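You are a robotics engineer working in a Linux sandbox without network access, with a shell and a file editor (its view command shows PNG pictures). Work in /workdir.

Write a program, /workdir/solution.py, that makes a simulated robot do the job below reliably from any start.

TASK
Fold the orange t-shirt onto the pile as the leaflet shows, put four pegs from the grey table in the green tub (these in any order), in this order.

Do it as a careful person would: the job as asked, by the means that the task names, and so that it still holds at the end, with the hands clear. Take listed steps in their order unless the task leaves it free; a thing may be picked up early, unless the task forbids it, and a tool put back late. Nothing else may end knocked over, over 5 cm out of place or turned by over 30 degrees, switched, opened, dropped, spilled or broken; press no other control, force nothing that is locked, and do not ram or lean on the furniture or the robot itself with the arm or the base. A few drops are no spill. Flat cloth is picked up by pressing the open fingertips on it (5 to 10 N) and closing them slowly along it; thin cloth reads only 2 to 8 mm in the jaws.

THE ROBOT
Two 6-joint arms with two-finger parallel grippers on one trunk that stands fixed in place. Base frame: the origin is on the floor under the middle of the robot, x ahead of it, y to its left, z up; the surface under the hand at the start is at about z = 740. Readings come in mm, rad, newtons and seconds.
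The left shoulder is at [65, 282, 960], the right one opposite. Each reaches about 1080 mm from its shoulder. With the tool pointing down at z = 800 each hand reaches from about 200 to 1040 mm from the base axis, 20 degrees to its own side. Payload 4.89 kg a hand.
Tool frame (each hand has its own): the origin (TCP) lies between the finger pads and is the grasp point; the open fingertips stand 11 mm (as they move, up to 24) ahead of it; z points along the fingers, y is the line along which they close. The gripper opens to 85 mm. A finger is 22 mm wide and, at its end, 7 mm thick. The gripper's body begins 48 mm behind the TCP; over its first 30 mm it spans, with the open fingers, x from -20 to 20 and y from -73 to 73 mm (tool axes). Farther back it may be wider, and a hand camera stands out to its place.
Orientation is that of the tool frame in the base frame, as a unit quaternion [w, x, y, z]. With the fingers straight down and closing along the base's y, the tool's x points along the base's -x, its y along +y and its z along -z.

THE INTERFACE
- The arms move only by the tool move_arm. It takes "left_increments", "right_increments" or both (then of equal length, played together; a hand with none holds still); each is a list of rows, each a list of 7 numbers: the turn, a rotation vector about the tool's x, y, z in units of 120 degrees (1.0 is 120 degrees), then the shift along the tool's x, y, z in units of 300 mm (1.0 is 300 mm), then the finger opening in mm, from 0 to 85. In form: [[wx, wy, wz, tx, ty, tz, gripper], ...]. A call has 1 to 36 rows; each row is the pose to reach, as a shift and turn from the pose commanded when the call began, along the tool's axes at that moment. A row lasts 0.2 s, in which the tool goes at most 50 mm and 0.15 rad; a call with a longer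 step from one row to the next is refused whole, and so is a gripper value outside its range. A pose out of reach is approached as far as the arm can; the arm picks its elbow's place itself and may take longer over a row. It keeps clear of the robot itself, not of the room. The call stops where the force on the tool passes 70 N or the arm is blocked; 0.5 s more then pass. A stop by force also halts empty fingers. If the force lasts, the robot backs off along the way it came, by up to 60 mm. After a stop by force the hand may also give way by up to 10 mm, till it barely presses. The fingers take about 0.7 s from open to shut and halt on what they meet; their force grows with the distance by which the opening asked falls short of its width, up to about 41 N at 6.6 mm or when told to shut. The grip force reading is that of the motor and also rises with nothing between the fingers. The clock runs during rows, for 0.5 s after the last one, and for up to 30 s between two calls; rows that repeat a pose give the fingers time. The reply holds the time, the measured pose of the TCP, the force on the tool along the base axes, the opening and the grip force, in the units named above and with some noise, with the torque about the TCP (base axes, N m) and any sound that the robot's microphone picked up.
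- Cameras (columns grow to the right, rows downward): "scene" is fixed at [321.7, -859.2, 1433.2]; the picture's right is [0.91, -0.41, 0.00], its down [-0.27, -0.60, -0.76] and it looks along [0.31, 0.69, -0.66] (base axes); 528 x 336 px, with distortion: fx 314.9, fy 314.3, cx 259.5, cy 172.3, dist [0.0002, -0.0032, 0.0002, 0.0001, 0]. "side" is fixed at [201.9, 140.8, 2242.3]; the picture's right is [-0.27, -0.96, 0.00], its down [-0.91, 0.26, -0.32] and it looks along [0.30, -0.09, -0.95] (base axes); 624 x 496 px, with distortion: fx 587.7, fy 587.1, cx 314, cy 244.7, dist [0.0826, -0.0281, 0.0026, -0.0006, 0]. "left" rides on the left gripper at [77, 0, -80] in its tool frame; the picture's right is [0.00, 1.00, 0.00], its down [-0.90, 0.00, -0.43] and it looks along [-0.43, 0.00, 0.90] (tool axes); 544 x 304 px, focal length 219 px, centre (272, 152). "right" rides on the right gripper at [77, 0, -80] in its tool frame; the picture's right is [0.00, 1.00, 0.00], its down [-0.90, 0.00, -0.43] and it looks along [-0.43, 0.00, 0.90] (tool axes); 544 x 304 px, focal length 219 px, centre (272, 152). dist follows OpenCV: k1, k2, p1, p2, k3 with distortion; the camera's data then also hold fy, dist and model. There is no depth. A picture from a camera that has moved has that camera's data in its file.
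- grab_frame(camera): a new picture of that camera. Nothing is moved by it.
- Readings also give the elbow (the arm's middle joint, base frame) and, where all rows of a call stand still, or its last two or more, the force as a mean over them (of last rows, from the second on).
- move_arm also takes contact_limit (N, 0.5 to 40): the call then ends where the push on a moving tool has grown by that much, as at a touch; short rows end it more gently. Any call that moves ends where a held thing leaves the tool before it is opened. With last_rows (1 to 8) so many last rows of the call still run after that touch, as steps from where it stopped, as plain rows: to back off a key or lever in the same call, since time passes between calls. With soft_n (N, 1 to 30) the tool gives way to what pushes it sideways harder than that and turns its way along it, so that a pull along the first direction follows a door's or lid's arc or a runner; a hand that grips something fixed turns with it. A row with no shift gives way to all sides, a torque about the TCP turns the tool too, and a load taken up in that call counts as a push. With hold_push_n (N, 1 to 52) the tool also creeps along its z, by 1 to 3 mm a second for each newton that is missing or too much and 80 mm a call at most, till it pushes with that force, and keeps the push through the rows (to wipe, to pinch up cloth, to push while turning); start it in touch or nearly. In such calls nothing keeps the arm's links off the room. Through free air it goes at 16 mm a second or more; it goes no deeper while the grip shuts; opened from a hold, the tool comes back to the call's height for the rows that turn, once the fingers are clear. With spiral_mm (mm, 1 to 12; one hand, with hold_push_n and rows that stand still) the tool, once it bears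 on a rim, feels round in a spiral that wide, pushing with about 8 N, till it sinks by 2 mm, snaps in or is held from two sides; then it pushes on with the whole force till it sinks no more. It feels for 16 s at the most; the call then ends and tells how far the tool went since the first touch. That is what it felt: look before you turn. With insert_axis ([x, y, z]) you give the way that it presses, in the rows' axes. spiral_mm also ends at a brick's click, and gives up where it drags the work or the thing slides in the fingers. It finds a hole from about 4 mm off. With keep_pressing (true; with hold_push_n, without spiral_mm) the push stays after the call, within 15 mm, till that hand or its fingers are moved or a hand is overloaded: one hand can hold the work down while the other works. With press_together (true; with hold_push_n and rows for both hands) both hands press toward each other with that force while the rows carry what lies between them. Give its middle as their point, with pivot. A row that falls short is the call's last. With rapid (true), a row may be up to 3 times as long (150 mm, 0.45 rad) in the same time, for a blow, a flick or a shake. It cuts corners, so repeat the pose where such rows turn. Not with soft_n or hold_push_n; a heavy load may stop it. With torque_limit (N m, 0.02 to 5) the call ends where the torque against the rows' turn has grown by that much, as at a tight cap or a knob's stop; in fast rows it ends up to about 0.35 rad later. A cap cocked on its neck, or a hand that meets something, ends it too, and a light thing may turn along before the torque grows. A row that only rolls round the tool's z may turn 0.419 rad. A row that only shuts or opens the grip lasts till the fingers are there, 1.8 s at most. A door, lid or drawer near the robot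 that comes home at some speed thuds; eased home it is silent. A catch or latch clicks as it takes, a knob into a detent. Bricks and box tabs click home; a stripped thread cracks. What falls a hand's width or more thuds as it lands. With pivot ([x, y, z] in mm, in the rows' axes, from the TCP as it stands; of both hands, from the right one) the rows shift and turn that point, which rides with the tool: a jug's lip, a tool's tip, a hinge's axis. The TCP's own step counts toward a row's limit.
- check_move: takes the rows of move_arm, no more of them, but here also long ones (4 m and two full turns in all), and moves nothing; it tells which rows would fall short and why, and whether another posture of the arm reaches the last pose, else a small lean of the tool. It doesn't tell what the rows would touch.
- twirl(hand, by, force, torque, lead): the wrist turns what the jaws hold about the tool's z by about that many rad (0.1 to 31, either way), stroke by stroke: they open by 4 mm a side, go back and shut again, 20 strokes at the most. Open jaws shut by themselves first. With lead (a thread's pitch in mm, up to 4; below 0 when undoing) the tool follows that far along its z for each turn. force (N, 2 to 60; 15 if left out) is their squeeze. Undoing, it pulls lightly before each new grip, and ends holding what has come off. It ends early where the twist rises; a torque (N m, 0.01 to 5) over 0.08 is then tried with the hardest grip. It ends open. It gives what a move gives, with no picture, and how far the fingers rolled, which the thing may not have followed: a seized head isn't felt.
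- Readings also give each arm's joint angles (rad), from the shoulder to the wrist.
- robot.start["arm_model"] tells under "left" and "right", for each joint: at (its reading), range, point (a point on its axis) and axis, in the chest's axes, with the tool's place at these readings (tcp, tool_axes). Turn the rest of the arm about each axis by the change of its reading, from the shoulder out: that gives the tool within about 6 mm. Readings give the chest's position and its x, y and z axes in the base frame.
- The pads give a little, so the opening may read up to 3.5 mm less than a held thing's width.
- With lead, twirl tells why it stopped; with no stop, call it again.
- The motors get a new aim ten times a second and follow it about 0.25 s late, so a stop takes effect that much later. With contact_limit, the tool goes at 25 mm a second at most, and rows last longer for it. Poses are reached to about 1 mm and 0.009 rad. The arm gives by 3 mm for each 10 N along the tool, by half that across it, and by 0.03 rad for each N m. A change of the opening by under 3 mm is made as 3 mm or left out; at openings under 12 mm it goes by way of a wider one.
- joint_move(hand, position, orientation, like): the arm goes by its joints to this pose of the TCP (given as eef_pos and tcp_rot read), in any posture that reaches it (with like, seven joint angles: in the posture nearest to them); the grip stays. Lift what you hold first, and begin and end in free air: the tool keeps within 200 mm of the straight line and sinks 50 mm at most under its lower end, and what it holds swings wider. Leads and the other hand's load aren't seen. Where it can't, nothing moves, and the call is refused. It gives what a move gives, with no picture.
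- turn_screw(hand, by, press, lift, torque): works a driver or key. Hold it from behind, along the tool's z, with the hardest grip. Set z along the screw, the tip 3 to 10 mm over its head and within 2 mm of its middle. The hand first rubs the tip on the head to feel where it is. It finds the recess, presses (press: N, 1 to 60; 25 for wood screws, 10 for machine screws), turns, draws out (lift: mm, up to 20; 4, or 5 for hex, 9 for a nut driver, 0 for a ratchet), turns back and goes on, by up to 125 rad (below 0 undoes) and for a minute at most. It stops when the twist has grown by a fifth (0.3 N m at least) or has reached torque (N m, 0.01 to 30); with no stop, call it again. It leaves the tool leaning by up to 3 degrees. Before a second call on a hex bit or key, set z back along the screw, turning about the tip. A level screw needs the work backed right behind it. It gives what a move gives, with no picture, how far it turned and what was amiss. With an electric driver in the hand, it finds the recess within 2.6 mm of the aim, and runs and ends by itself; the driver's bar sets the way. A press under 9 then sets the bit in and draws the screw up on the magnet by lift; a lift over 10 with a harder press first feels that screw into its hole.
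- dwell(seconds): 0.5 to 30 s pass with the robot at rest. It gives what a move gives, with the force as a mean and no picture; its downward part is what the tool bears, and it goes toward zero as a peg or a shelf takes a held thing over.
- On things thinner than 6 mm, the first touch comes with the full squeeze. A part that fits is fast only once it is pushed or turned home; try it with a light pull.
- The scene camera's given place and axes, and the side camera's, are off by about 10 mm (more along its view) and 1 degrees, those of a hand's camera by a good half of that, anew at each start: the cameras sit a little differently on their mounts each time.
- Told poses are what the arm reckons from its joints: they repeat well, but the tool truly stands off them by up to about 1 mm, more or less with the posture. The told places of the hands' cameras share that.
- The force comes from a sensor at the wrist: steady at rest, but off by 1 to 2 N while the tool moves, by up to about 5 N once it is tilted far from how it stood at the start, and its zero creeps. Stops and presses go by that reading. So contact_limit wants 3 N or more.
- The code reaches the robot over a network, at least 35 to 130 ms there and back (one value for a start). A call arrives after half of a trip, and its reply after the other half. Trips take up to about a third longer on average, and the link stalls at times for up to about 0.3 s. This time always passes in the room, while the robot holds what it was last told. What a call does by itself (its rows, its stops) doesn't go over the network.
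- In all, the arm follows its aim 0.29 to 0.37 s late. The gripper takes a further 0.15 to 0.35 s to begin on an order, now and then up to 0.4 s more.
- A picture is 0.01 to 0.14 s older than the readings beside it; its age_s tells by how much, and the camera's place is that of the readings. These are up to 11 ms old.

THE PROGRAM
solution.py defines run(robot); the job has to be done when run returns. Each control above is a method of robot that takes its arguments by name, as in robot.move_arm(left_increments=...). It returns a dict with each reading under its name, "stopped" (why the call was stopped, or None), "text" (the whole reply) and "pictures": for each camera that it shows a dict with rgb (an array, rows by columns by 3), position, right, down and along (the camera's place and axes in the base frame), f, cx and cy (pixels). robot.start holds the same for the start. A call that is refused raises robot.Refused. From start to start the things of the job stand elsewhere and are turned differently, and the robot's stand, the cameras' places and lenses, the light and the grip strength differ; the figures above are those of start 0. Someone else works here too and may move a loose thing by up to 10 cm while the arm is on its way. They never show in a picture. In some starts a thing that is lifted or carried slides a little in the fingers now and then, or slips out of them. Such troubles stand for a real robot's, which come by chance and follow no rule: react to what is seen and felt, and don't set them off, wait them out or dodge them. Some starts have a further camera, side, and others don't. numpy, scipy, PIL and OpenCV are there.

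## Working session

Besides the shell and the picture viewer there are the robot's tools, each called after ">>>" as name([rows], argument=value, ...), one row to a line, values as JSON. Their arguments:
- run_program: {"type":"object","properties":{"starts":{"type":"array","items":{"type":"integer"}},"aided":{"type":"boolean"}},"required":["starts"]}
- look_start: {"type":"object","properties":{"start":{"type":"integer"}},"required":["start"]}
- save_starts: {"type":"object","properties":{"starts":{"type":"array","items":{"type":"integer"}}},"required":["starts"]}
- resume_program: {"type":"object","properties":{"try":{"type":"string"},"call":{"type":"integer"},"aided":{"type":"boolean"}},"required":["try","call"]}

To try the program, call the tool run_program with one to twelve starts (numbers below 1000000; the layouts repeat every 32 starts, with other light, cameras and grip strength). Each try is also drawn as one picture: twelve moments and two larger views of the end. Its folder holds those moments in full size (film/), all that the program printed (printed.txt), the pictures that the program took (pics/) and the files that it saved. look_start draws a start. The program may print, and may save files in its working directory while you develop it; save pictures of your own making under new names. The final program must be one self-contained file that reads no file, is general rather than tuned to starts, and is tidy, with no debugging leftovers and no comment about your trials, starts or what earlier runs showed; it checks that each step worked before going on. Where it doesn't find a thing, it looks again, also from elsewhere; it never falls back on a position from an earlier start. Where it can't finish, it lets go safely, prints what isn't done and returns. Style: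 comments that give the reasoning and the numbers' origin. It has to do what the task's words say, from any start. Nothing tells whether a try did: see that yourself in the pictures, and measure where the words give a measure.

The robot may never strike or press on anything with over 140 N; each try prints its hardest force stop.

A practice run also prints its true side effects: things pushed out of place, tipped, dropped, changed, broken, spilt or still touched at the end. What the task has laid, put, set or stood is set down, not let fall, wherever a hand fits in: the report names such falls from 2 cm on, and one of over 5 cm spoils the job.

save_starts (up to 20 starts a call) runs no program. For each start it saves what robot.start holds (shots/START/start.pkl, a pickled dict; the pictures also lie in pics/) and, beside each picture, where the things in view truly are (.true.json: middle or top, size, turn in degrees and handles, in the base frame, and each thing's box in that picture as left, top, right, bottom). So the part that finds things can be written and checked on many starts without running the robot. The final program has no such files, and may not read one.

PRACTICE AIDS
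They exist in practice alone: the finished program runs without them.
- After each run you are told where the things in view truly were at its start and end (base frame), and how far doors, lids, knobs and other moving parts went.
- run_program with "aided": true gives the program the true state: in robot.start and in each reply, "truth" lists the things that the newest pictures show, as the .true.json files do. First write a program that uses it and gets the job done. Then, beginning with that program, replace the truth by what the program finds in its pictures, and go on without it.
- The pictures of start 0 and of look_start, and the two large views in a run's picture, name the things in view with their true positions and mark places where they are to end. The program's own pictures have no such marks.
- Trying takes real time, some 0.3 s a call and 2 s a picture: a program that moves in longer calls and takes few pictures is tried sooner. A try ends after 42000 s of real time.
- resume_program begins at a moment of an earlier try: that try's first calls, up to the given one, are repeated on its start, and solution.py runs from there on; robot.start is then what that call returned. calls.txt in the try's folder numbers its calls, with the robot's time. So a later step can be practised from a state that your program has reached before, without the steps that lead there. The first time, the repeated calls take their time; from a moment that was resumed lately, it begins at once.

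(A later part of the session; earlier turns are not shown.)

```bash
cd /workdir; ls runs | tail -15; ls runs/034_start1003; cat runs/034_start1003/printed.txt; cat runs/034_start1003/calls.txt | head -80
```

```text
033_start61
033_start62
033_start63
034_start1000
034_start1003
034_start1004
034_start1007
034_start1013
034_start1015
034_start1018
034_start1019
034_start1023
034_start993
034_start994
034_start998
calls.txt
film
film.png
pics
printed.txt
solution.py
Looking again, because a move ended early (stopped in row 4 (left hand): the arm was blocked (arm near the robot's body); the commanded pose is now the measured one).
Giving up, because the shirt has not the shape that it should have now.
Not done: not all pegs are in the tub; the shirt does not lie neatly on the pile.
1 2.2 s move_arm
2 2.3 s grab_frame
3 2.4 s grab_frame
4 4.2 s move_arm
5 4.2 s grab_frame
6 4.3 s grab_frame
7 7.9 s move_arm
8 8.0 s grab_frame
9 8.1 s grab_frame
10 10.4 s move_arm
11 10.5 s grab_frame
12 10.6 s grab_frame
13 13.6 s move_arm
14 13.6 s grab_frame
15 13.7 s grab_frame
16 16.1 s move_arm
17 16.1 s grab_frame
18 16.2 s grab_frame
19 18.8 s move_arm
20 18.8 s grab_frame
21 18.9 s grab_frame
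22 21.4 s move_arm
23 21.4 s grab_frame
24 21.5 s grab_frame
25 25.6 s move_arm
26 25.7 s grab_frame
27 25.8 s grab_frame
28 29.9 s move_arm
29 29.9 s grab_frame
30 30.0 s grab_frame
31 31.7 s move_arm
32 34.8 s move_arm
33 38.4 s move_arm
34 41.2 s move_arm
35 43.8 s move_arm
36 46.7 s move_arm
37 51.2 s move_arm
38 51.3 s grab_frame
39 51.3 s grab_frame
40 53.0 s move_arm
41 53.0 s grab_frame
42 53.1 s grab_frame
43 56.4 s move_arm
44 56.4 s grab_frame
45 56.5 s grab_frame
46 57.9 s move_arm
47 61.0 s move_arm
48 62.4 s move_arm
49 63.5 s move_arm
50 64.6 s move_arm
51 66.4 s move_arm
52 69.4 s move_arm
53 72.2 s move_arm
54 72.2 s grab_frame
55 72.3 s grab_frame
56 75.9 s move_arm
57 75.9 s grab_frame
58 76.0 s grab_frame
59 77.5 s move_arm
60 80.6 s move_arm
61 82.0 s move_arm
62 83.1 s move_arm
63 84.2 s move_arm
64 85.5 s move_arm
65 88.5 s move_arm
66 91.3 s move_arm
67 91.3 s grab_frame
68 91.4 s grab_frame
69 95.0 s move_arm
70 95.1 s grab_frame
71 95.2 s grab_frame
72 96.6 s move_arm
73 99.7 s move_arm
74 104.6 s move_arm
75 106.3 s move_arm
76 108.3 s move_arm
77 110.3 s move_arm
78 114.4 s move_arm
79 114.4 s grab_frame
80 114.5 s grab_frame
```

```bash
cd /workdir; cat src/a_base.py src/c_arms.py
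```

```text
"""Fold the orange t-shirt onto the pile as the leaflet shows, then put the pegs in the tub.

Lengths are in mm and angles in degrees. Every place is measured in pictures just before it is
used; the constants are sizes of the robot and of the things, not places.
"""
from collections import namedtuple
from copy import copy
from functools import partial
from itertools import product

import cv2
import numpy as np
from scipy.optimize import least_squares
from scipy.spatial import cKDTree
from scipy.spatial.distance import cdist
from scipy.spatial.transform import Rotation

HANDS = ("left", "right")
SIDE = {"left": 1, "right": -1}
TABLE = 740.0
UP = np.array([0.0, 0.0, 1.0])


class Trouble(Exception):
    """A step did not work out."""


# ------------------------------------------------------------------------------------ geometry

def vec(*values):
    return np.array(values, float)


def unit(v):
    return v / np.linalg.norm(v)


def turn(axis, degrees):
    return Rotation.from_rotvec(unit(axis) * np.radians(degrees)).as_matrix()


def heading(v):
    return np.degrees(np.arctan2(v[1], v[0]))


def level(point, z):
    """The point moved up or down to z above the table."""
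    return vec(point[0], point[1], TABLE + z)


class Frame:
    """A place on the table with a direction: a runs along u, b to the left, z up from the top."""

    def __init__(self, origin, yaw):
        self.origin, self.yaw = level(origin, 0), yaw
        self.axes = turn(UP, yaw)
        self.u, self.v = self.axes[:, 0], self.axes[:, 1]

    def at(self, a, b, z=0.0):
        return self.origin + np.stack(np.broadcast_arrays(a, b, z), -1) @ self.axes.T

    def local(self, points):
        return (points - self.origin) @ self.axes

    def moved(self, a=0.0, b=0.0, yaw=0.0):
        return Frame(self.at(a, b), (self.yaw + yaw + 180) % 360 - 180)


def outline_of(right, left=None):
    """A counter-clockwise outline from its halves, each listed as (a, |b|) with rising a."""
    return np.array([(a, -b) for a, b in right] + (left or right)[::-1], float)


def rim_points(outline, step):
    """Points about `step` apart along an outline, and the outward normals there."""
    points, normals = [], []
    for p, q in zip(outline, np.roll(outline, -1, axis=0)):
        count = int(round(np.linalg.norm(q - p) / step))
        for k in range(count):
            points.append(p + (q - p) * (k + 0.5) / count)
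            normals.append(unit(q - p)[::-1] * (1, -1))
    return np.array(points), np.array(normals)


def depth_in(outline, frame, points):
    """How far each point lies within the outline placed at `frame` (below 0: outside)."""
    shape = outline.astype("f")
    return np.array([cv2.pointPolygonTest(shape, (float(a), float(b)), True)
                     for a, b, _ in frame.local(points)])


def block(outline, frame, height):
    """Points on the sides and the top of an upright thing with this outline."""
    rim = rim_points(outline, 8)[0]
    return np.vstack([frame.at(*rim.T, z) for z in np.linspace(0, height, int(height / 8) + 1)]
                     + [frame.at(*rim.T * share, height) for share in (0.25, 0.5, 0.75)])


# -------------------------------------------------------------------------------------- things
# Sizes as measured in pictures from above. The shirt's a runs from the back of the neck to the
# hem. After the collar come shoulder, upper sleeve, its tip, end of the cuff, armpit and hem.

SHIRT_LENGTH, SHIRT_HALF, COLLAR_TIP = 433, 166, -15
PILE_LENGTH, PILE_HALF, PILE_TOP = 229, 94.5, 42
COLLAR = [(0, 0), (-3, 30), (COLLAR_TIP, 53), (-3, 66)]
SLEEVE_TIP, CUFF_END = (92, 260), (187, 204)
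OPEN_SIDE = COLLAR + [(24, 135), (51, 190), SLEEVE_TIP, CUFF_END, (171, SHIRT_HALF),
                      (SHIRT_LENGTH, SHIRT_HALF)]
FOLDED_SIDE = COLLAR + [(8, PILE_HALF), (SHIRT_LENGTH, PILE_HALF)]
SHIRT, STRIP = outline_of(OPEN_SIDE), outline_of(FOLDED_SIDE)
PACKET = outline_of(FOLDED_SIDE[:-1] + [(PILE_LENGTH + COLLAR_TIP, PILE_HALF)])
# The others lie about their middles. The pile's a runs toward its collar, and its outline is
# that of the top shirt's rounded rim, 8 mm under the top.
PILE = outline_of([(-109, 0), (-108, 40), (-104, 76), (-90, 85), (-20, 88), (86, 88), (97, 64),
                   (106, 50), (97.5, 28), (95, 0)])
TUB, TUB_TOP = outline_of([(-85.5, 56), (-71, 70.5), (71, 70.5), (85.5, 56)]), 55
PEG, PEG_TOP = outline_of([(-53.5, 8), (53.5, 8)]), 16
# The leaflet's face leans back by 27 degrees; a row of orange drawings runs across it.
LEAFLET_HALF, LEAFLET_TOP, LEAFLET_DEPTH, LEAFLET_SLOPE, DRAWINGS = 210, 265, 193, 0.51, 165
STAND = outline_of([(0, LEAFLET_HALF), (LEAFLET_DEPTH, LEAFLET_HALF)])


# ---------------------------------------------------------------------------------------- arms

# The arms are kept this far apart: the robot halts them at up to 10 mm in `arm_shape`'s terms.
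APART = 22


class Pose(namedtuple("Pose", "place axes opening")):
    """Place of the TCP, tool axes (as columns) and the opening asked."""

    @property
    def tip(self):
        return self.place + self.axes[:, 2] * fingertip(self.opening)

    @property
    def droop(self):
        """How far the fingertips' lowest corner is under their middle."""
        return 11 * abs(self.axes[2, 0]) + (self.opening / 2 + 7) * abs(self.axes[2, 1])


def pose_at(tip, axes, opening=0.0):
    return Pose(tip - axes[:, 2] * fingertip(opening), axes, opening)


def resting(point, axes, opening=0.0):
    """The pose with the fingertips over `point`, and their lowest corner at its height."""
    return pose_at(point + UP * Pose(point, axes, opening).droop, axes, opening)


def upright(hand, closing, lean=0.0):
    """Tool axes with the fingers down, closing along `closing`; the wrist leans that way by `lean`.

    The camera goes toward the robot and the hand's own side, away from the other hand; this also
    keeps the last joint within its range.
    """
    y = closing if np.cross(UP, closing) @ vec(-1, 0.6 * SIDE[hand], 0) > 0 else -closing
    return turn(np.cross(UP, closing), lean) @ np.c_[np.cross(UP, y), y, -UP]


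def shoulder(hand):
    return vec(60, 420 * SIDE[hand], 960)


def nearer_hand(frame):
    return min(HANDS, key=lambda hand: np.linalg.norm(shoulder(hand) - frame.origin))


def arm_plane(hand, pose):
    """The wrist's middle, the point before it that the arm has to reach, and the directions
    ahead and to the left of the arm's upright plane. The lengths are those of `arm_model`."""
    wrist = pose.place - 242 * pose.axes[:, 2]
    way = wrist - shoulder(hand)
    aside = np.degrees(np.arcsin(134 / max(134, np.hypot(*way[:2]))))
    ahead, left, _ = turn(UP, heading(way) + SIDE[hand] * aside).T
    return wrist, wrist - 100 * unit(np.cross(pose.axes[:, 2], left)), ahead, left


def spare_reach(hand, pose):
    """How far the arm is from being stretched out (817 mm) or folded onto itself (165 mm), less
    a margin. It also has to stay 90 mm ahead of its first axis, or that would have to whirl."""
    _, knuckle, ahead, _ = arm_plane(hand, pose)
    out, up = (knuckle - shoulder(hand)) @ np.c_[ahead, UP]
    return min(802 - np.hypot(out, up), np.hypot(out, up) - 172, out - 90)


def tilt(pose):
    return np.degrees(np.arccos(min(1, -pose.axes[2, 2])))


def arm_shape(hand, pose):
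    """The arm as rows of balls: their middles and radii."""
    wrist, knuckle, ahead, left = arm_plane(hand, pose)
    base, out, (x, y, z) = shoulder(hand), SIDE[hand] * left, pose.axes.T
    far, high = (knuckle - base) @ np.c_[ahead, UP]
    span = np.clip(np.hypot(far, high), 40, 816)
    rise = np.arctan2(high, far) + np.arccos((425 ** 2 + span ** 2 - 392 ** 2) / (850 * span))
    elbow, tcp = base + 425 * (ahead * np.cos(rise) + UP * np.sin(rise)), pose.place
    links = [(base - 158 * out - 25 * ahead, base - 158 * out + 25 * ahead, 66),
             (base - 150 * out, elbow - 150 * out, 60), (elbow - 160 * out, elbow - 20 * out, 62),
             (elbow - 7 * out, knuckle + 127 * out, 42),
             (knuckle + 150 * out, knuckle + 120 * out, 56), (knuckle + 120 * out, knuckle, 44),
             (knuckle + 0.28 * (knuckle - wrist), wrist, 42), (wrist - 31 * z, tcp - 100 * z, 42),
             (tcp - 80 * z, tcp - 85 * z + 77 * x, 24)]
    for s in (y, -y):
        pad = s * (pose.opening / 2 + 3)
        links += [(pose.tip + pad - 8 * z, tcp + pad - 20 * z, 9),
                  (tcp + pad + 6 * s - 28 * z, tcp + 50 * s - 68 * z, 16)]
    starts, ends, radii = (np.array(column) for column in zip(*links))
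    middles = starts + (ends - starts) * np.linspace(0, 1, 10)[:, None, None]
    return middles.reshape(-1, 3), np.tile(radii, 10)


def gap(poses):
    """The least distance between the two arms."""
    (p, r), (q, s) = (arm_shape(hand, poses[hand]) for hand in HANDS)
    return (cdist(p, q) - r[:, None] - s).min()


def clearance(room, hand, pose):
    """The least distance between an arm and the points of `room`; 40 mm if it is more. Shut jaws
    are taken to hold a peg, which lies level and stands out by up to 70 mm."""
    middles, radii = arm_shape(hand, pose)
    if pose.opening == 0:
        peg = pose.tip + unit(np.cross(UP, pose.axes[:, 1])) * np.linspace(-62, 62, 11)[:, None]
        middles, radii = np.vstack([middles, peg]), np.r_[radii, [9] * len(peg)]
    return min(40, (room.query(middles, distance_upper_bound=100)[0] - radii).min())


def shortfalls(poses, others, apart=APART):
    """How far the poses (hand: pose) are out of reach, and how far the arms are too close to each
    other. A hand without a pose is as in `others`, if it is there."""
    both = {**others, **poses}
    margins = [spare_reach(*item) for item in poses.items()]
    return np.minimum(0, margins + [0.4 * (gap(both) - apart) if len(both) == 2 else 0])


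def eased(goals, others, apart=APART):
    """The goals, leaned about their fingertips as little as it takes to have no shortfalls."""

    def leaned(x):
        leans = Rotation.from_rotvec(np.c_[x.reshape(-1, 2), np.zeros(len(goals))], degrees=True)
        return {hand: pose_at(pose.tip, lean @ pose.axes, pose.opening)
                for (hand, pose), lean in zip(goals.items(), leans.as_matrix())}

    def faults(x):
        return np.r_[x / 10, shortfalls(leaned(x), others, apart)]

    if not shortfalls(goals, others, apart).any():
        return goals
    # The search starts from the poses as asked or from upright ones, whichever is less amiss.
    righted = np.degrees([np.cross(UP, pose.axes[:, 2])[:2] for pose in goals.values()]).ravel()
    x = min(0 * righted, righted.round(), key=lambda x: np.linalg.norm(faults(x)))
    return leaned(least_squares(faults, x, max_nfev=40, ftol=1e-3).x)


def steps(start, ways, speed=240, apart=APART):
    """Rows (hand: pose) that lead the hands from `start` through their ways' poses together.
    The poses are eased, unless `apart` is None."""
    rows = []
    for poses in zip(*ways.values()):
        goals = eased(dict(zip(ways, poses)), start, apart) if apart else dict(zip(ways, poses))
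        legs = {hand: (start[hand], goal, Rotation.from_matrix(start[hand].axes.T @ goal.axes))
                for hand, goal in goals.items()}
        # A row lasts 0.2 s and may turn by 0.15 rad.
        count = int(1 + max(max(np.linalg.norm(q.place - p.place) / (0.2 * speed),
                                twist.magnitude() / 0.147) for p, q, twist in legs.values()))
        for f in np.arange(1, count + 1) / count:
            rows.append({})
            for hand, (p, q, twist) in legs.items():
                axes = p.axes @ Rotation.from_rotvec(twist.as_rotvec() * f).as_matrix()
                rows[-1][hand] = Pose(p.place + (q.place - p.place) * f, axes,
                                      p.opening + (q.opening - p.opening) * f)
        start = {**start, **goals}
    return rows


class Arms:
    """Moves the hands by poses in the base frame and takes their cameras' pictures."""

    def __init__(self, robot):
        self.robot, self.reply = robot, robot.start
        self.pose = {hand: self.measured(hand, 85.0) for hand in HANDS}
        self.mounts = {hand: np.zeros(6) for hand in HANDS}

    def measured(self, hand, opening):
        w, x, y, z = self.reply[hand + "_tcp_rot"]
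        axes = Rotation.from_quat([x, y, z, w]).as_matrix()
        return Pose(vec(*self.reply[hand + "_eef_pos"]), axes, opening)

    def width(self, hand):
        return self.reply[hand + "_grip_width"]

    def increment(self, hand, pose):
        """The row of move_arm for a pose: turns count in 120 degrees, shifts in 300 mm."""
        place, axes, _ = self.pose[hand]
        twist = Rotation.from_matrix(axes.T @ pose.axes).as_rotvec() / np.radians(120)
        shift = (pose.place - place) @ axes / 300
        return np.r_[twist, shift, np.clip(pose.opening, 0, 85)].tolist()

    def go(self, ways, speed=240, apart=APART, **options):
        """Leads each hand through its list of poses. Only a call that feels may end elsewhere."""
        feels = "hold_push_n" in options or "contact_limit" in options
        carries = any(self.width(hand) > 1.5 and not any(pose.opening for pose in way)
                      for hand, way in ways.items())
        rows = steps(self.pose, ways, speed, apart)
        for part in np.array_split(rows, -(-len(rows) // 36)):
            self.reply = self.robot.move_arm(**options, **{
                hand + "_increments": [self.increment(hand, row[hand]) for row in part]
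                for hand in ways})
            self.pose.update(part[-1])
            now = {hand: self.measured(hand, self.pose[hand].opening) for hand in ways}
            off = [max(np.linalg.norm(now[h].place - row[h].place) for h in ways) for row in rows]
            short = any(np.linalg.norm(now[h].place - self.pose[h].place) > 10 for h in ways)
            if feels or short or self.reply["stopped"]:
                self.pose.update(now)
                rest = {hand: [row[hand] for row in rows[np.argmin(off):]] for hand in ways}
                if "other arm" in self.reply["text"] and apart and apart < 50:
                    # The rest of the way is gone with the arms leaned farther apart.
                    return self.go(rest, speed, apart + 15, **options)
                if "left the tool" in self.reply["text"] and not carries:
                    # The robot also stops as it draws back from what both fingers only touched.
                    return self.go(rest, speed, apart, **options)
                if not feels:
                    raise Trouble(f"a move ended early ({self.reply['stopped'] or 'fell short'})")

    def view(self, hand):
        """A picture from a hand that rests in free air. What it read there is where it was told
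        to be, so this also mends the reckoning after a touch."""
        self.pose[hand] = self.pose[hand]._replace(place=vec(*self.reply[hand + "_eef_pos"]))
        picture = self.robot.grab_frame(camera=hand)["pictures"][hand]
        return View(picture, min(self.width(hand), 85), self.mounts[hand])

    def travel(self, goals, room, height, vias=()):
        """Takes hands to their goals with the fingertips at least `height` above the table.

        Of the ways tried (hands together or in turn, straight or by one of `vias`, low or over
        everything) it takes the shortest that keeps clear of the other arm and of `room`.
        """

        def way(hand, z, via):
            start, goal = self.pose[hand], goals[hand]
            first, last = (level(pose.tip, max(z, pose.tip[2] - TABLE)) for pose in (start, goal))
            middle = (first + last) / 2 if via is None else level(via, z)
            half = Rotation.from_matrix([start.axes, goal.axes]).mean().as_matrix()
            return [pose_at(first, start.axes, start.opening), pose_at(middle, half, goal.opening),
                    pose_at(last, goal.axes, goal.opening), goal]

        def margin(poses, moving):
            return min(2 * gap(poses) - 20, *(clearance(room, h, poses[h]) for h in moving),
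                       *(10 * (spare_reach(h, poses[h]) + 5) for h in moving))

        def rate(plan, limit):
            """Each row costs 1, and steeply more where less than 20 mm are to spare."""
            poses, cost, closest = self.pose, 0, np.inf
            for ways in plan:
                for row in steps(poses, ways):
                    poses = {**poses, **row}
                    spare = margin(poses, row)
                    cost, closest = cost + 1 + max(0, 5 - spare / 4) ** 3, min(closest, spare)
                    if cost >= limit:
                        return np.inf, closest
            return cost, closest

        goals, best, least, closest = eased(goals, self.pose), None, np.inf, -np.inf
        for z, via in product((height, LEAFLET_TOP + 50), (None, *vias)):
            together = {hand: way(hand, z, via) for hand in goals}
            in_turn = [{hand: together[hand]} for hand in goals]
            for plan in [[together], in_turn, in_turn[::-1]][:2 * len(goals) - 1]:
                if closest < 20:
                    cost, spare = rate(plan, least)
                    if cost < least:
                        best, least, closest = plan, cost, spare
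        # The balls are some 10 mm fatter than the arm, and a tight place may always be left.
        if closest < min(0, margin(self.pose, goals)) - 12:
            raise Trouble("no free way for the arm")
        for ways in best:
            self.go(ways)
```

```bash
cd /workdir; cat src/e_shirt.py
```

```text
# --------------------------------------------------------------------------------------- shirt

# A place on the cloth's edge, and the level direction that leads off the cloth there.
Spot = namedtuple("Spot", "point out")
# A pinch: the inner finger stands `depth` within the edge, and the outer one, set just outside,
# sweeps the edge up to it. The thicker the cloth, the more the hand leans to the outer finger,
# which has to reach the table. `least` is the width that tells cloth from empty jaws.
Pinch = namedtuple("Pinch", "depth opening lean least")
# The hanging packet is set down this far past the pile's middle, so 40 mm past its edge.
TOUCH_DOWN = 155
SHEET, LAYERS, BUNDLE = Pinch(28, 32, 3, 1.5), Pinch(28, 34, 5, 2.0), Pinch(30, 42, 12, 4.0)


def on_edge(views, point, out, span=30):
    """The spot where the shirt is seen to end along `out`, near `point`; unseen, `point` itself."""
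    return Spot(point + out * np.nan_to_num(edge_offset(views, point, out, span)), out)


def corner_spots(shirt, views, length, half, z, inset):
    """Two spots on the shirt's far end, each `inset` from the side edge as it is seen there."""
    spots = {}
    for hand, side in SIDE.items():
        flank = on_edge(views, shirt.at(length - 40, side * half, z), side * shirt.v, 45)
        spots[hand] = on_edge(views, flank.point + 35 * shirt.u - inset * flank.out, shirt.u, 45)
    return spots


def pinch_poses(spots, pinch, others):
    """The poses from which the pinches start, with the lowest corner 1 mm above the table.

    Where reach or the other arm calls for a lean, it goes mostly about the line of closing, as
    both fingers then still touch. A lean that lifts the outer finger counts most.
    """

    def leaned(x):
        poses = {}
        for (hand, (point, out)), (aside, more) in zip(spots.items(), x.reshape(-1, 2)):
            axes = turn(upright(hand, out)[:, 1], aside) @ upright(hand, out, pinch.lean + more)
            tip = level(point + out * (pinch.opening / 2 - pinch.depth), 1)
            poses[hand] = resting(tip, axes, pinch.opening)
        return poses

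    def amiss(x):
        poses = leaned(x)
        shut = {hand: closing(pose, spots[hand].out, 0) for hand, pose in poses.items()}
        return np.minimum(shortfalls(poses, others), shortfalls(shut, others))

    def faults(x):
        return np.r_[x[::2] / 10, np.maximum(x[1::2] / 6, -x[1::2] / 3), amiss(x)]

    # Close to its shoulder a hand may lean either way; it is started on that which lifts its
    # camera. Of the 15 mm that `spare_reach` keeps in hand, 9 may be used up.
    cramped = [np.hypot(*(spot.point - shoulder(hand))[:2]) < 230 for hand, spot in spots.items()]
    x = least_squares(faults, np.outer(cramped, (15.0, 0)).ravel(), max_nfev=60).x
    if amiss(x).min() < -9:
        raise Trouble("the shirt's edge is out of reach")
    return leaned(x)


def closing(pose, out, opening):
    """The pose at a smaller opening, with the inner finger where it was and the lower one too."""
    y, half = outward(pose, out), (pose.opening - opening) / 2
    return pose_at(pose.tip - half * vec(y[0], y[1], abs(y[2])), pose.axes, opening)


def backed(pose, distance):
    return pose._replace(place=pose.place - distance * pose.axes[:, 2])


def take_hold(work, spots, pinch, z=1.5, find_edge=HANDS):
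    """Pinches the cloth at each hand's spot, whose edge lies z high. Gives the points held."""
    arms, spots, todo = work.arms, dict(spots), dict(spots)
    for retry in range(4):
        down = pinch_poses(todo, pinch, arms.pose)
        work.travel({hand: backed(pose, 55) for hand, pose in down.items()}, 55 if retry else 90)
        for hand, (point, out) in todo.items():
            view = arms.view(hand)
            if hand in find_edge:
                off = edge_offset([view], level(point, z), out, 25)
                if np.isnan(off):
                    raise Trouble("the shirt's edge is not where it was")
                # After a miss the fingers take a little more, then a little less.
                todo[hand] = Spot(point + out * (off + (0, -3, 3, -6)[retry]), out)
        down = pinch_poses(todo, pinch, arms.pose)
        arms.go({hand: [backed(pose, 30), backed(pose, 8), pose] for hand, pose in down.items()},
                apart=None)
        openings = pinch.opening * np.r_[1, 1, np.linspace(1, 0, 9)[1:], 0, 0]
        arms.go({hand: [closing(pose, todo[hand].out, opening) for opening in openings]
                 for hand, pose in down.items()}, apart=None, hold_push_n=7)
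        spots.update(todo)
        todo = {hand: spot for hand, spot in spots.items() if arms.width(hand) < pinch.least}
        if not todo:
            return {hand: point - out * pinch.depth for hand, (point, out) in spots.items()}
        down = pinch_poses(todo, pinch, arms.pose)
        arms.go({hand: [pose, backed(pose, 30)] for hand, pose in down.items()}, apart=None)
    raise Trouble("the cloth won't be pinched")


def outward(pose, out):
    return pose.axes[:, 1] * np.sign(pose.axes[:, 1] @ out)


def release(work, outs, opening=36):
    """Lets the cloth go: the finger on its side stays put while the other one opens, then the
    hand rises off the edge and rights itself."""
    ways = {}
    for hand, out in outs.items():
        pose = work.arms.pose[hand]
        y = outward(pose, out)
        shift, slant = (y + 2 * UP * max(0, -y[2])) * opening / 2, np.degrees(np.arcsin(-y[2]))
        ways[hand] = [Pose(pose.place + shift * f, pose.axes, opening) for f in (0.1, 0.3, 0.6, 1)]
        for z in (8, 18, 30, 45, 60, 75, 90):
            axes = turn(np.cross(UP, out), -np.clip(slant, 0, 0.22 * z)) @ pose.axes
            ways[hand].append(pose_at(pose.tip + shift + UP * z + out * min(z, 25), axes, opening))
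    work.arms.go(ways)


def plan_landing(work):
    """How far to the left to lay the turned shirt. Its sleeves come between pile and tub, and get
    up to the 40 mm of room that a hand needs."""
    front, things = work.front, work.room().data
    things = things[(things[:, 2] == TABLE) & (front.local(things)[:, 0] < SHIRT_LENGTH)]

    def merit(b):
        return min(40, -depth_in(SHIRT, front.moved(-8, b), things).max()) - 0.05 * abs(b)

    return max(range(-100, 101, 5), key=merit)


def spread(work, spots):
    """Lifts the shirt by its hem till it hangs free, swings it toward the robot and draws it out
    again over its front, which pulls it smooth. The hem ends at the far side."""
    front, shift = work.front, plan_landing(work)
    held = take_hold(work, spots, SHEET)
    # The hands keep the turn that they pinched with, as a twisted corner lays the shirt askew.
    axes = {hand: turn(front.v, 3) @ work.arms.pose[hand].axes for hand in HANDS}

    def carry(*path, **options):
        """Each point: the hem's a and z, the hands' lean, and the share of the way across."""
        ways = {hand: [] for hand in HANDS}
        for (a, z, lean, share), hand in product(path, HANDS):
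            from_neck, across, _ = work.shirt.local(held[hand])
            ends = front.local(held[hand])[1], SIDE[hand] * abs(across) + shift
            tip = front.at(a - SHIRT_LENGTH + from_neck, np.interp(share, (0, 1), ends), z)
            ways[hand].append(resting(tip, turn(front.v, lean) @ axes[hand]))
        work.arms.go(ways, **options)

    hem = front.local(work.shirt.at(SHIRT_LENGTH, 0))[0]
    carry(((hem + 386) / 2, 200, 0, 0), (358, 370, 0, 0.5), (358, 475, 0, 1))
    # The swing is brisk, so that the sleeves fly out instead of being trodden under.
    carry((8, 475, 0, 1), (228, 230, 0, 1), speed=640, rapid=True)
    carry((228, 230, 0, 1), (390, 33, 15, 1), (430, 4, 20, 1))
    release(work, {hand: front.u for hand in HANDS})
    work.shirt = front.moved(-8, shift)


def turn_face_down(work, _):
    """Step 1, by the hem's corners."""
    hem = work.shirt.moved(SHIRT_LENGTH, 0, 180)
    spread(work, {hand: Spot(hem.at(0, side * (SHIRT_HALF - 13)), -hem.u)
                  for hand, side in SIDE.items()})


def shake_out(work, views):
    """Spreads the turned shirt again if it doesn't lie flat; tells whether it did so.

    Flat, its body is all plain orange; a pleat or the chest print take over 50 square cm of that.
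    A turned-back sleeve does no harm, as it ends up inside.
    """
    shirt = work.shirt
    grid = shirt.at(np.arange(0, SHIRT_LENGTH, 10)[:, None], np.arange(-160, 161, 10), 2)
    inside = depth_in(SHIRT, shirt, grid.reshape(-1, 3)) > 10
    if np.sum(inside & (seen(views, "orange", grid).ravel() < 0.5)) < 25:
        return False
    spread(work, corner_spots(shirt, views, SHIRT_LENGTH, SHIRT_HALF, 2, 18))
    return True


def sleeve_spot(work, views, side, hand):
    """Where to pinch a sleeve, and whether that is on its edge.

    Best is the cuff, near the sleeve's tip. Where the hand has no room there, or has to lean so
    that its outer finger is in the air, it goes down the cuff, to the upper edge, or farther in.
    """
    shirt = work.shirt
    tip, end = (shirt.at(a, side * b, 1.5) for a, b in (SLEEVE_TIP, CUFF_END))
    down, room = unit(end - tip), work.room()
    out = np.cross(UP, down) * side
    if np.isnan(edge_offset(views, tip + 30 * down, out, 30)):
        # The sleeve is turned over, so it is taken at the fold that makes its outer edge.
        tip, down, out = shirt.at(85, side * 205, 3), shirt.u, side * shirt.v
    else:
        tip = on_edge(views, tip - 30 * out, -down).point + 30 * out
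    tip = on_edge(views, tip + 30 * down, out, 50).point - 30 * down
    choices = [(Spot(tip + down * along, out), True) for along in (13, 30, 50, 70)]
    choices += [(Spot(tip - out * along, -down), True) for along in (14, 25)]
    choices += [(Spot(tip + down * along - out * inset, out), False)
                for inset, along in product((20, 40, 60), (13, 30, 50))]
    for spot, at_edge in choices:
        pose = pinch_poses({hand: spot}, SHEET, {})[hand]
        if clearance(room, hand, pose) > 2 and outward(pose, spot.out)[2] < 0.04:
            return spot, at_edge
    raise Trouble("a hand can't get at the sleeve")


def flap_way(shirt, side, hand, held, out, rise, lean):
    """The arc on which a held point goes over the fold line, and `out` as it ends up.

    The arc's height is `rise` times its radius. The hand turns with the edge and comes to lean by
    `lean`. It ends 17 mm up, as a fingertip that touched the body would push that into pleats.
    """
    a, b, _ = shirt.local(held)
    # The fold's bend takes up 2 mm of the width.
    line = PILE_HALF + 2
    radius, swing = side * b - line, 2 * side * np.degrees(np.arcsin(out @ shirt.u))
    laid = out - 2 * shirt.v * (out @ shirt.v)
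    way = []
    for f in np.linspace(0, 1, 11)[1:]:
        tip = shirt.at(a, side * (line + radius * np.cos(np.pi * f)),
                       2 + rise * radius * np.sin(np.pi * f) + 15 * f)
        axes = turn(np.cross(UP, laid), lean * f) @ turn(UP, swing * f) @ upright(hand, out)
        way.append(pose_at(tip, axes))
    return way, laid


def fold_side(work, views, side):
    """Steps 2 and 3: the hand of that side takes the flank near the hem, the other the sleeve."""
    shirt = work.shirt
    far, near = HANDS[::side]
    flank = on_edge(views, shirt.at(SHIRT_LENGTH - 28, side * SHIRT_HALF, 1.5), side * shirt.v)
    sleeve, at_edge = sleeve_spot(work, views, side, near)
    spots = {near: sleeve, far: flank}
    held = take_hold(work, spots, SHEET, find_edge=HANDS if at_edge else [far])
    # The sleeve's wide arc is flat, lest it lift the shirt. The flank's short flap is stood up.
    arcs = {near: flap_way(shirt, side, near, held[near], sleeve.out, 0.78, 40),
            far: flap_way(shirt, side, far, held[far], flank.out, 1.15, 15)}
    # The light body is easily dragged into pleats, so the cloth gets pauses to settle in.
    for stage in (slice(0, 3), slice(3, 5), slice(5, 7), slice(7, 10)):
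        work.arms.go({hand: way[stage] for hand, (way, _) in arcs.items()}, speed=200)
    release(work, {hand: laid for hand, (_, laid) in arcs.items()})


def fold_hem(work, views):
    """Step 4, first half: the hem goes up to the collar."""
    shirt = work.shirt
    held = take_hold(work, corner_spots(shirt, views, SHIRT_LENGTH, PILE_HALF, 4, 25), LAYERS, 4)
    aside, ways = shirt.local(sum(held.values()) / 2)[1], {hand: [] for hand in HANDS}
    for f, hand in product(np.linspace(0, 1, 13)[1:], HANDS):
        # The bend takes up cloth: the fold's outside comes 7 mm short of the arc's middle.
        a, b, _ = shirt.local(held[hand])
        middle = PILE_LENGTH + COLLAR_TIP + 7 + 3
        tip = shirt.at(middle + (a - middle) * np.cos(np.pi * f), b - aside * f,
                       2 + 0.7 * (a - middle) * np.sin(np.pi * f) + 14 * f)
        ways[hand].append(pose_at(tip, upright(hand, shirt.u, -35 * f)))
    work.arms.go(ways, speed=220)
    release(work, {hand: -shirt.u for hand in HANDS})


def see_pile(work):
    for place in ((-70, 0, 340, 0), (-110, -60, 480, 0)):
        views = work.look(work.pile, place, hands=[nearer_hand(work.pile)])
        pile, share = find_outline(views, "blue", PILE, PILE_TOP - 8)
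        if share > 0.7:
            work.pile = pile
            return
    raise Trouble("the pile is not to be seen")


def slide_pile(work, a, b):
    """Slides the whole pile along (a) or across (b). Two open fingertips push its lowest shirt,
    which keeps it straight; the hand leans by 25 degrees to keep off the upper ones."""
    pile, hand, distance = work.pile, nearer_hand(work.pile), np.hypot(a, b)
    way = unit(a * pile.u + b * pile.v)
    edge = pile.origin - way * ((PILE_LENGTH / 2 if a else PILE_HALF) + 10)
    axes = turn(np.cross(way, UP), 25) @ upright(hand, np.cross(UP, way))

    def behind(pushed, z=8):
        return pose_at(level(edge + way * pushed, z), axes, 85)

    work.stand_by(*(other for other in HANDS if other != hand))
    work.travel({hand: behind(-35)})
    work.arms.go({hand: [behind(distance)]}, speed=60)
    work.arms.go({hand: [behind(distance - 25), behind(distance - 50, 110)]})
    work.pile = pile.moved(a, b)


def over(hand, frame, a, b, z, lean=0):
    return pose_at(frame.at(a, b, z), upright(hand, frame.u, lean))


def push_into_reach(work):
    """The shortest push (a, b) of the pile, over free table, after which both hands get past its
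    far edge without leaning too much to hold the packet."""
    pile, work.pile = work.pile, None
    things, work.pile = work.room(block(PACKET, work.shirt, 0)).data, pile
    things = things[things[:, 2] == TABLE]

    def reached(frame):
        poses = {hand: over(hand, frame, TOUCH_DOWN, 70 * side, PILE_TOP + 220)
                 for hand, side in SIDE.items()}
        return all(spare_reach(hand, pose) > -2 and tilt(pose) < 55
                   for hand, pose in eased(poses, {}).items())

    if reached(pile):
        return vec(0, 0)
    for distance, way in product(range(10, 201, 10), (vec(-1, 0), vec(0, 1), vec(0, -1))):
        # 10 mm more make sure; 50 mm beyond that are for the hand that pushes it back.
        swept = (pile.moved(*way * d) for d in np.linspace(0, distance + 60, 4))
        if reached(pile.moved(*way * distance)) and all(
                depth_in(PILE, frame, things).max() < -10 for frame in swept):
            return way * (distance + 10)
    raise Trouble("the pile is out of reach")


def lay_on_pile(work, views):
    """Steps 4 and 5. Lifted by its fold the packet hangs collar down, its front away from the
    robot. The collar is set down past the pile's far edge and drawn on, and the fold is laid
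    toward the robot: that turns the packet over and leaves it taut."""
    shirt, pile, length = work.shirt, work.pile, PILE_LENGTH + COLLAR_TIP
    held = take_hold(work, corner_spots(shirt, views, length, PILE_HALF, 8, 25), BUNDLE, 8)
    lifts, lays = {}, {}
    for hand in HANDS:
        a, b, _ = shirt.local(held[hand])
        lifts[hand] = [over(hand, shirt, along, b, z, lean) for along, z, lean in
                       ((170, 40, 12), (130, 130, 8), (60, 200, 0), (50, 280, 0))]
        # The packet's middle is to come over the pile's middle; 4 mm more draw it taut.
        end = (length + COLLAR_TIP) / 2 - a - 4
        lays[hand] = [over(hand, pile, along, b, PILE_TOP + z) for along, z in
                      ((TOUCH_DOWN, 238), (TOUCH_DOWN, 180), (60, 125), (end + 48, 55), (end, 24))]
    # The last 10 mm go straight down: fingertips that press while they slide catch in the cloth.
    for hand, pose in eased({hand: way[-1] for hand, way in lays.items()}, {}).items():
        lays[hand][-1:] = [resting(pose.tip - UP * down, pose.axes) for down in (0, 10)]
    work.arms.go(lifts, speed=200)
    work.arms.go(lays, speed=200)


def leave_packet(work):
    """Lets the thick fold go with both hands at once, and takes each off to its own side.

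    The squeezed layers may cling to a fingertip. They come off as both fingers back away from
    them, and else as the fingers shut in the air, 15 mm above the packet.
    """
    start = dict(work.arms.pose)

    def way(hand, path):
        """Each point: the shift aside, the rise, and the opening."""
        pose = start[hand]
        low = pose.tip - UP * pose.droop
        return [resting(low + work.pile.v * SIDE[hand] * aside + UP * z, pose.axes, opening)
                for aside, z, opening in path]

    path = [(0, 0, opening) for opening in (4, 10, 18, 30, 30)]
    path += [(0, z, 30) for z in (8, 18, 34)] + [(0, 34, 0)] * 4
    work.arms.go({hand: way(hand, path) for hand in HANDS})
    work.pile_top = PILE_TOP + 35
    # The hand on the pile's side goes first, as the other arm lies across its way.
    for hand in sorted(HANDS, key=lambda hand: hand != nearer_hand(work.pile)):
        work.arms.go({hand: way(hand, [(5, 48, 30), (40, 78, 30), (110, 88, 30)])})


def misfit_on_pile(work):
    """How far the shirt's near, far, right and left edges stand out over the pile's."""
    work.stand_by(*HANDS)
    views = work.look(work.pile, (-70, 0, 400, 0), hands=[nearer_hand(work.pile)])
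    found = [work.pile.local(patch) for patch in patches(views, "orange", PILE_TOP + 12, 1.5)]
    found = [points for points in found if np.abs(points.mean(0)[:2]).max() < PILE_HALF]
    if not found:
        raise Trouble("the shirt does not lie on the pile")
    a, b, _ = found[0].T
    return vec(-a.min(), a.max(), -b.min(), b.max()) - np.repeat([PILE_LENGTH / 2, PILE_HALF], 2)


def attempt(work, step, *shape):
    """Does a step, provided that the shirt shows the shape that it starts from. After a miss or a
    slip the hands let go, and it begins anew on the same terms."""
    for _ in range(2):
        views = work.see_shirt(*shape)
        try:
            return step(work, views)
        except Trouble as trouble:
            print(f"Looking again, because {trouble}.")
            work.let_go()
    return step(work, work.see_shirt(*shape))


def fold_shirt(work):
    """The leaflet's steps up to the packet, which then lies face down."""
    attempt(work, turn_face_down, SHIRT, 1.5)
    for _ in range(2):
        if not attempt(work, shake_out, SHIRT, 1.5, 0.3):
            break
    attempt(work, partial(fold_side, side=1), SHIRT, 1.5)
    attempt(work, partial(fold_side, side=-1), outline_of(OPEN_SIDE, FOLDED_SIDE), 4, 0.45)
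    attempt(work, fold_hem, STRIP, 4)


def pile_shirt(work):
    """It takes both hands to lay the packet without a pleat, so a far pile is fetched nearer for
    the while. The shirt can't be dragged into place instead: the one under it would go along."""
    see_pile(work)
    home = work.pile
    for _ in range(3):
        push = push_into_reach(work)
        if push.any():
            work.undone.add(PILE_ASTRAY)
            slide_pile(work, *push)
            see_pile(work)
    attempt(work, lay_on_pile, PACKET, 10)
    leave_packet(work)
    misfit = misfit_on_pile(work)
    print("The shirt's edges (near, far, right, left) are off the pile's by", misfit.round(), "mm.")
    if np.abs(misfit).max() <= 25:
        work.undone.remove(SHIRT_UNDONE)
    for _ in range(4):
        off = work.pile.local(home.origin)[:2]
        if np.abs(off).max() < 15:
            work.undone.discard(PILE_ASTRAY)
            break
        # The pile is hidden now, so the shirt on it tells how far it has come.
        slide_pile(work, *off * (np.abs(off) == np.abs(off).max()))
        near, far, right, left = misfit_on_pile(work) - misfit
        work.pile = work.pile.moved((far - near) / 2, (left - right) / 2)
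```

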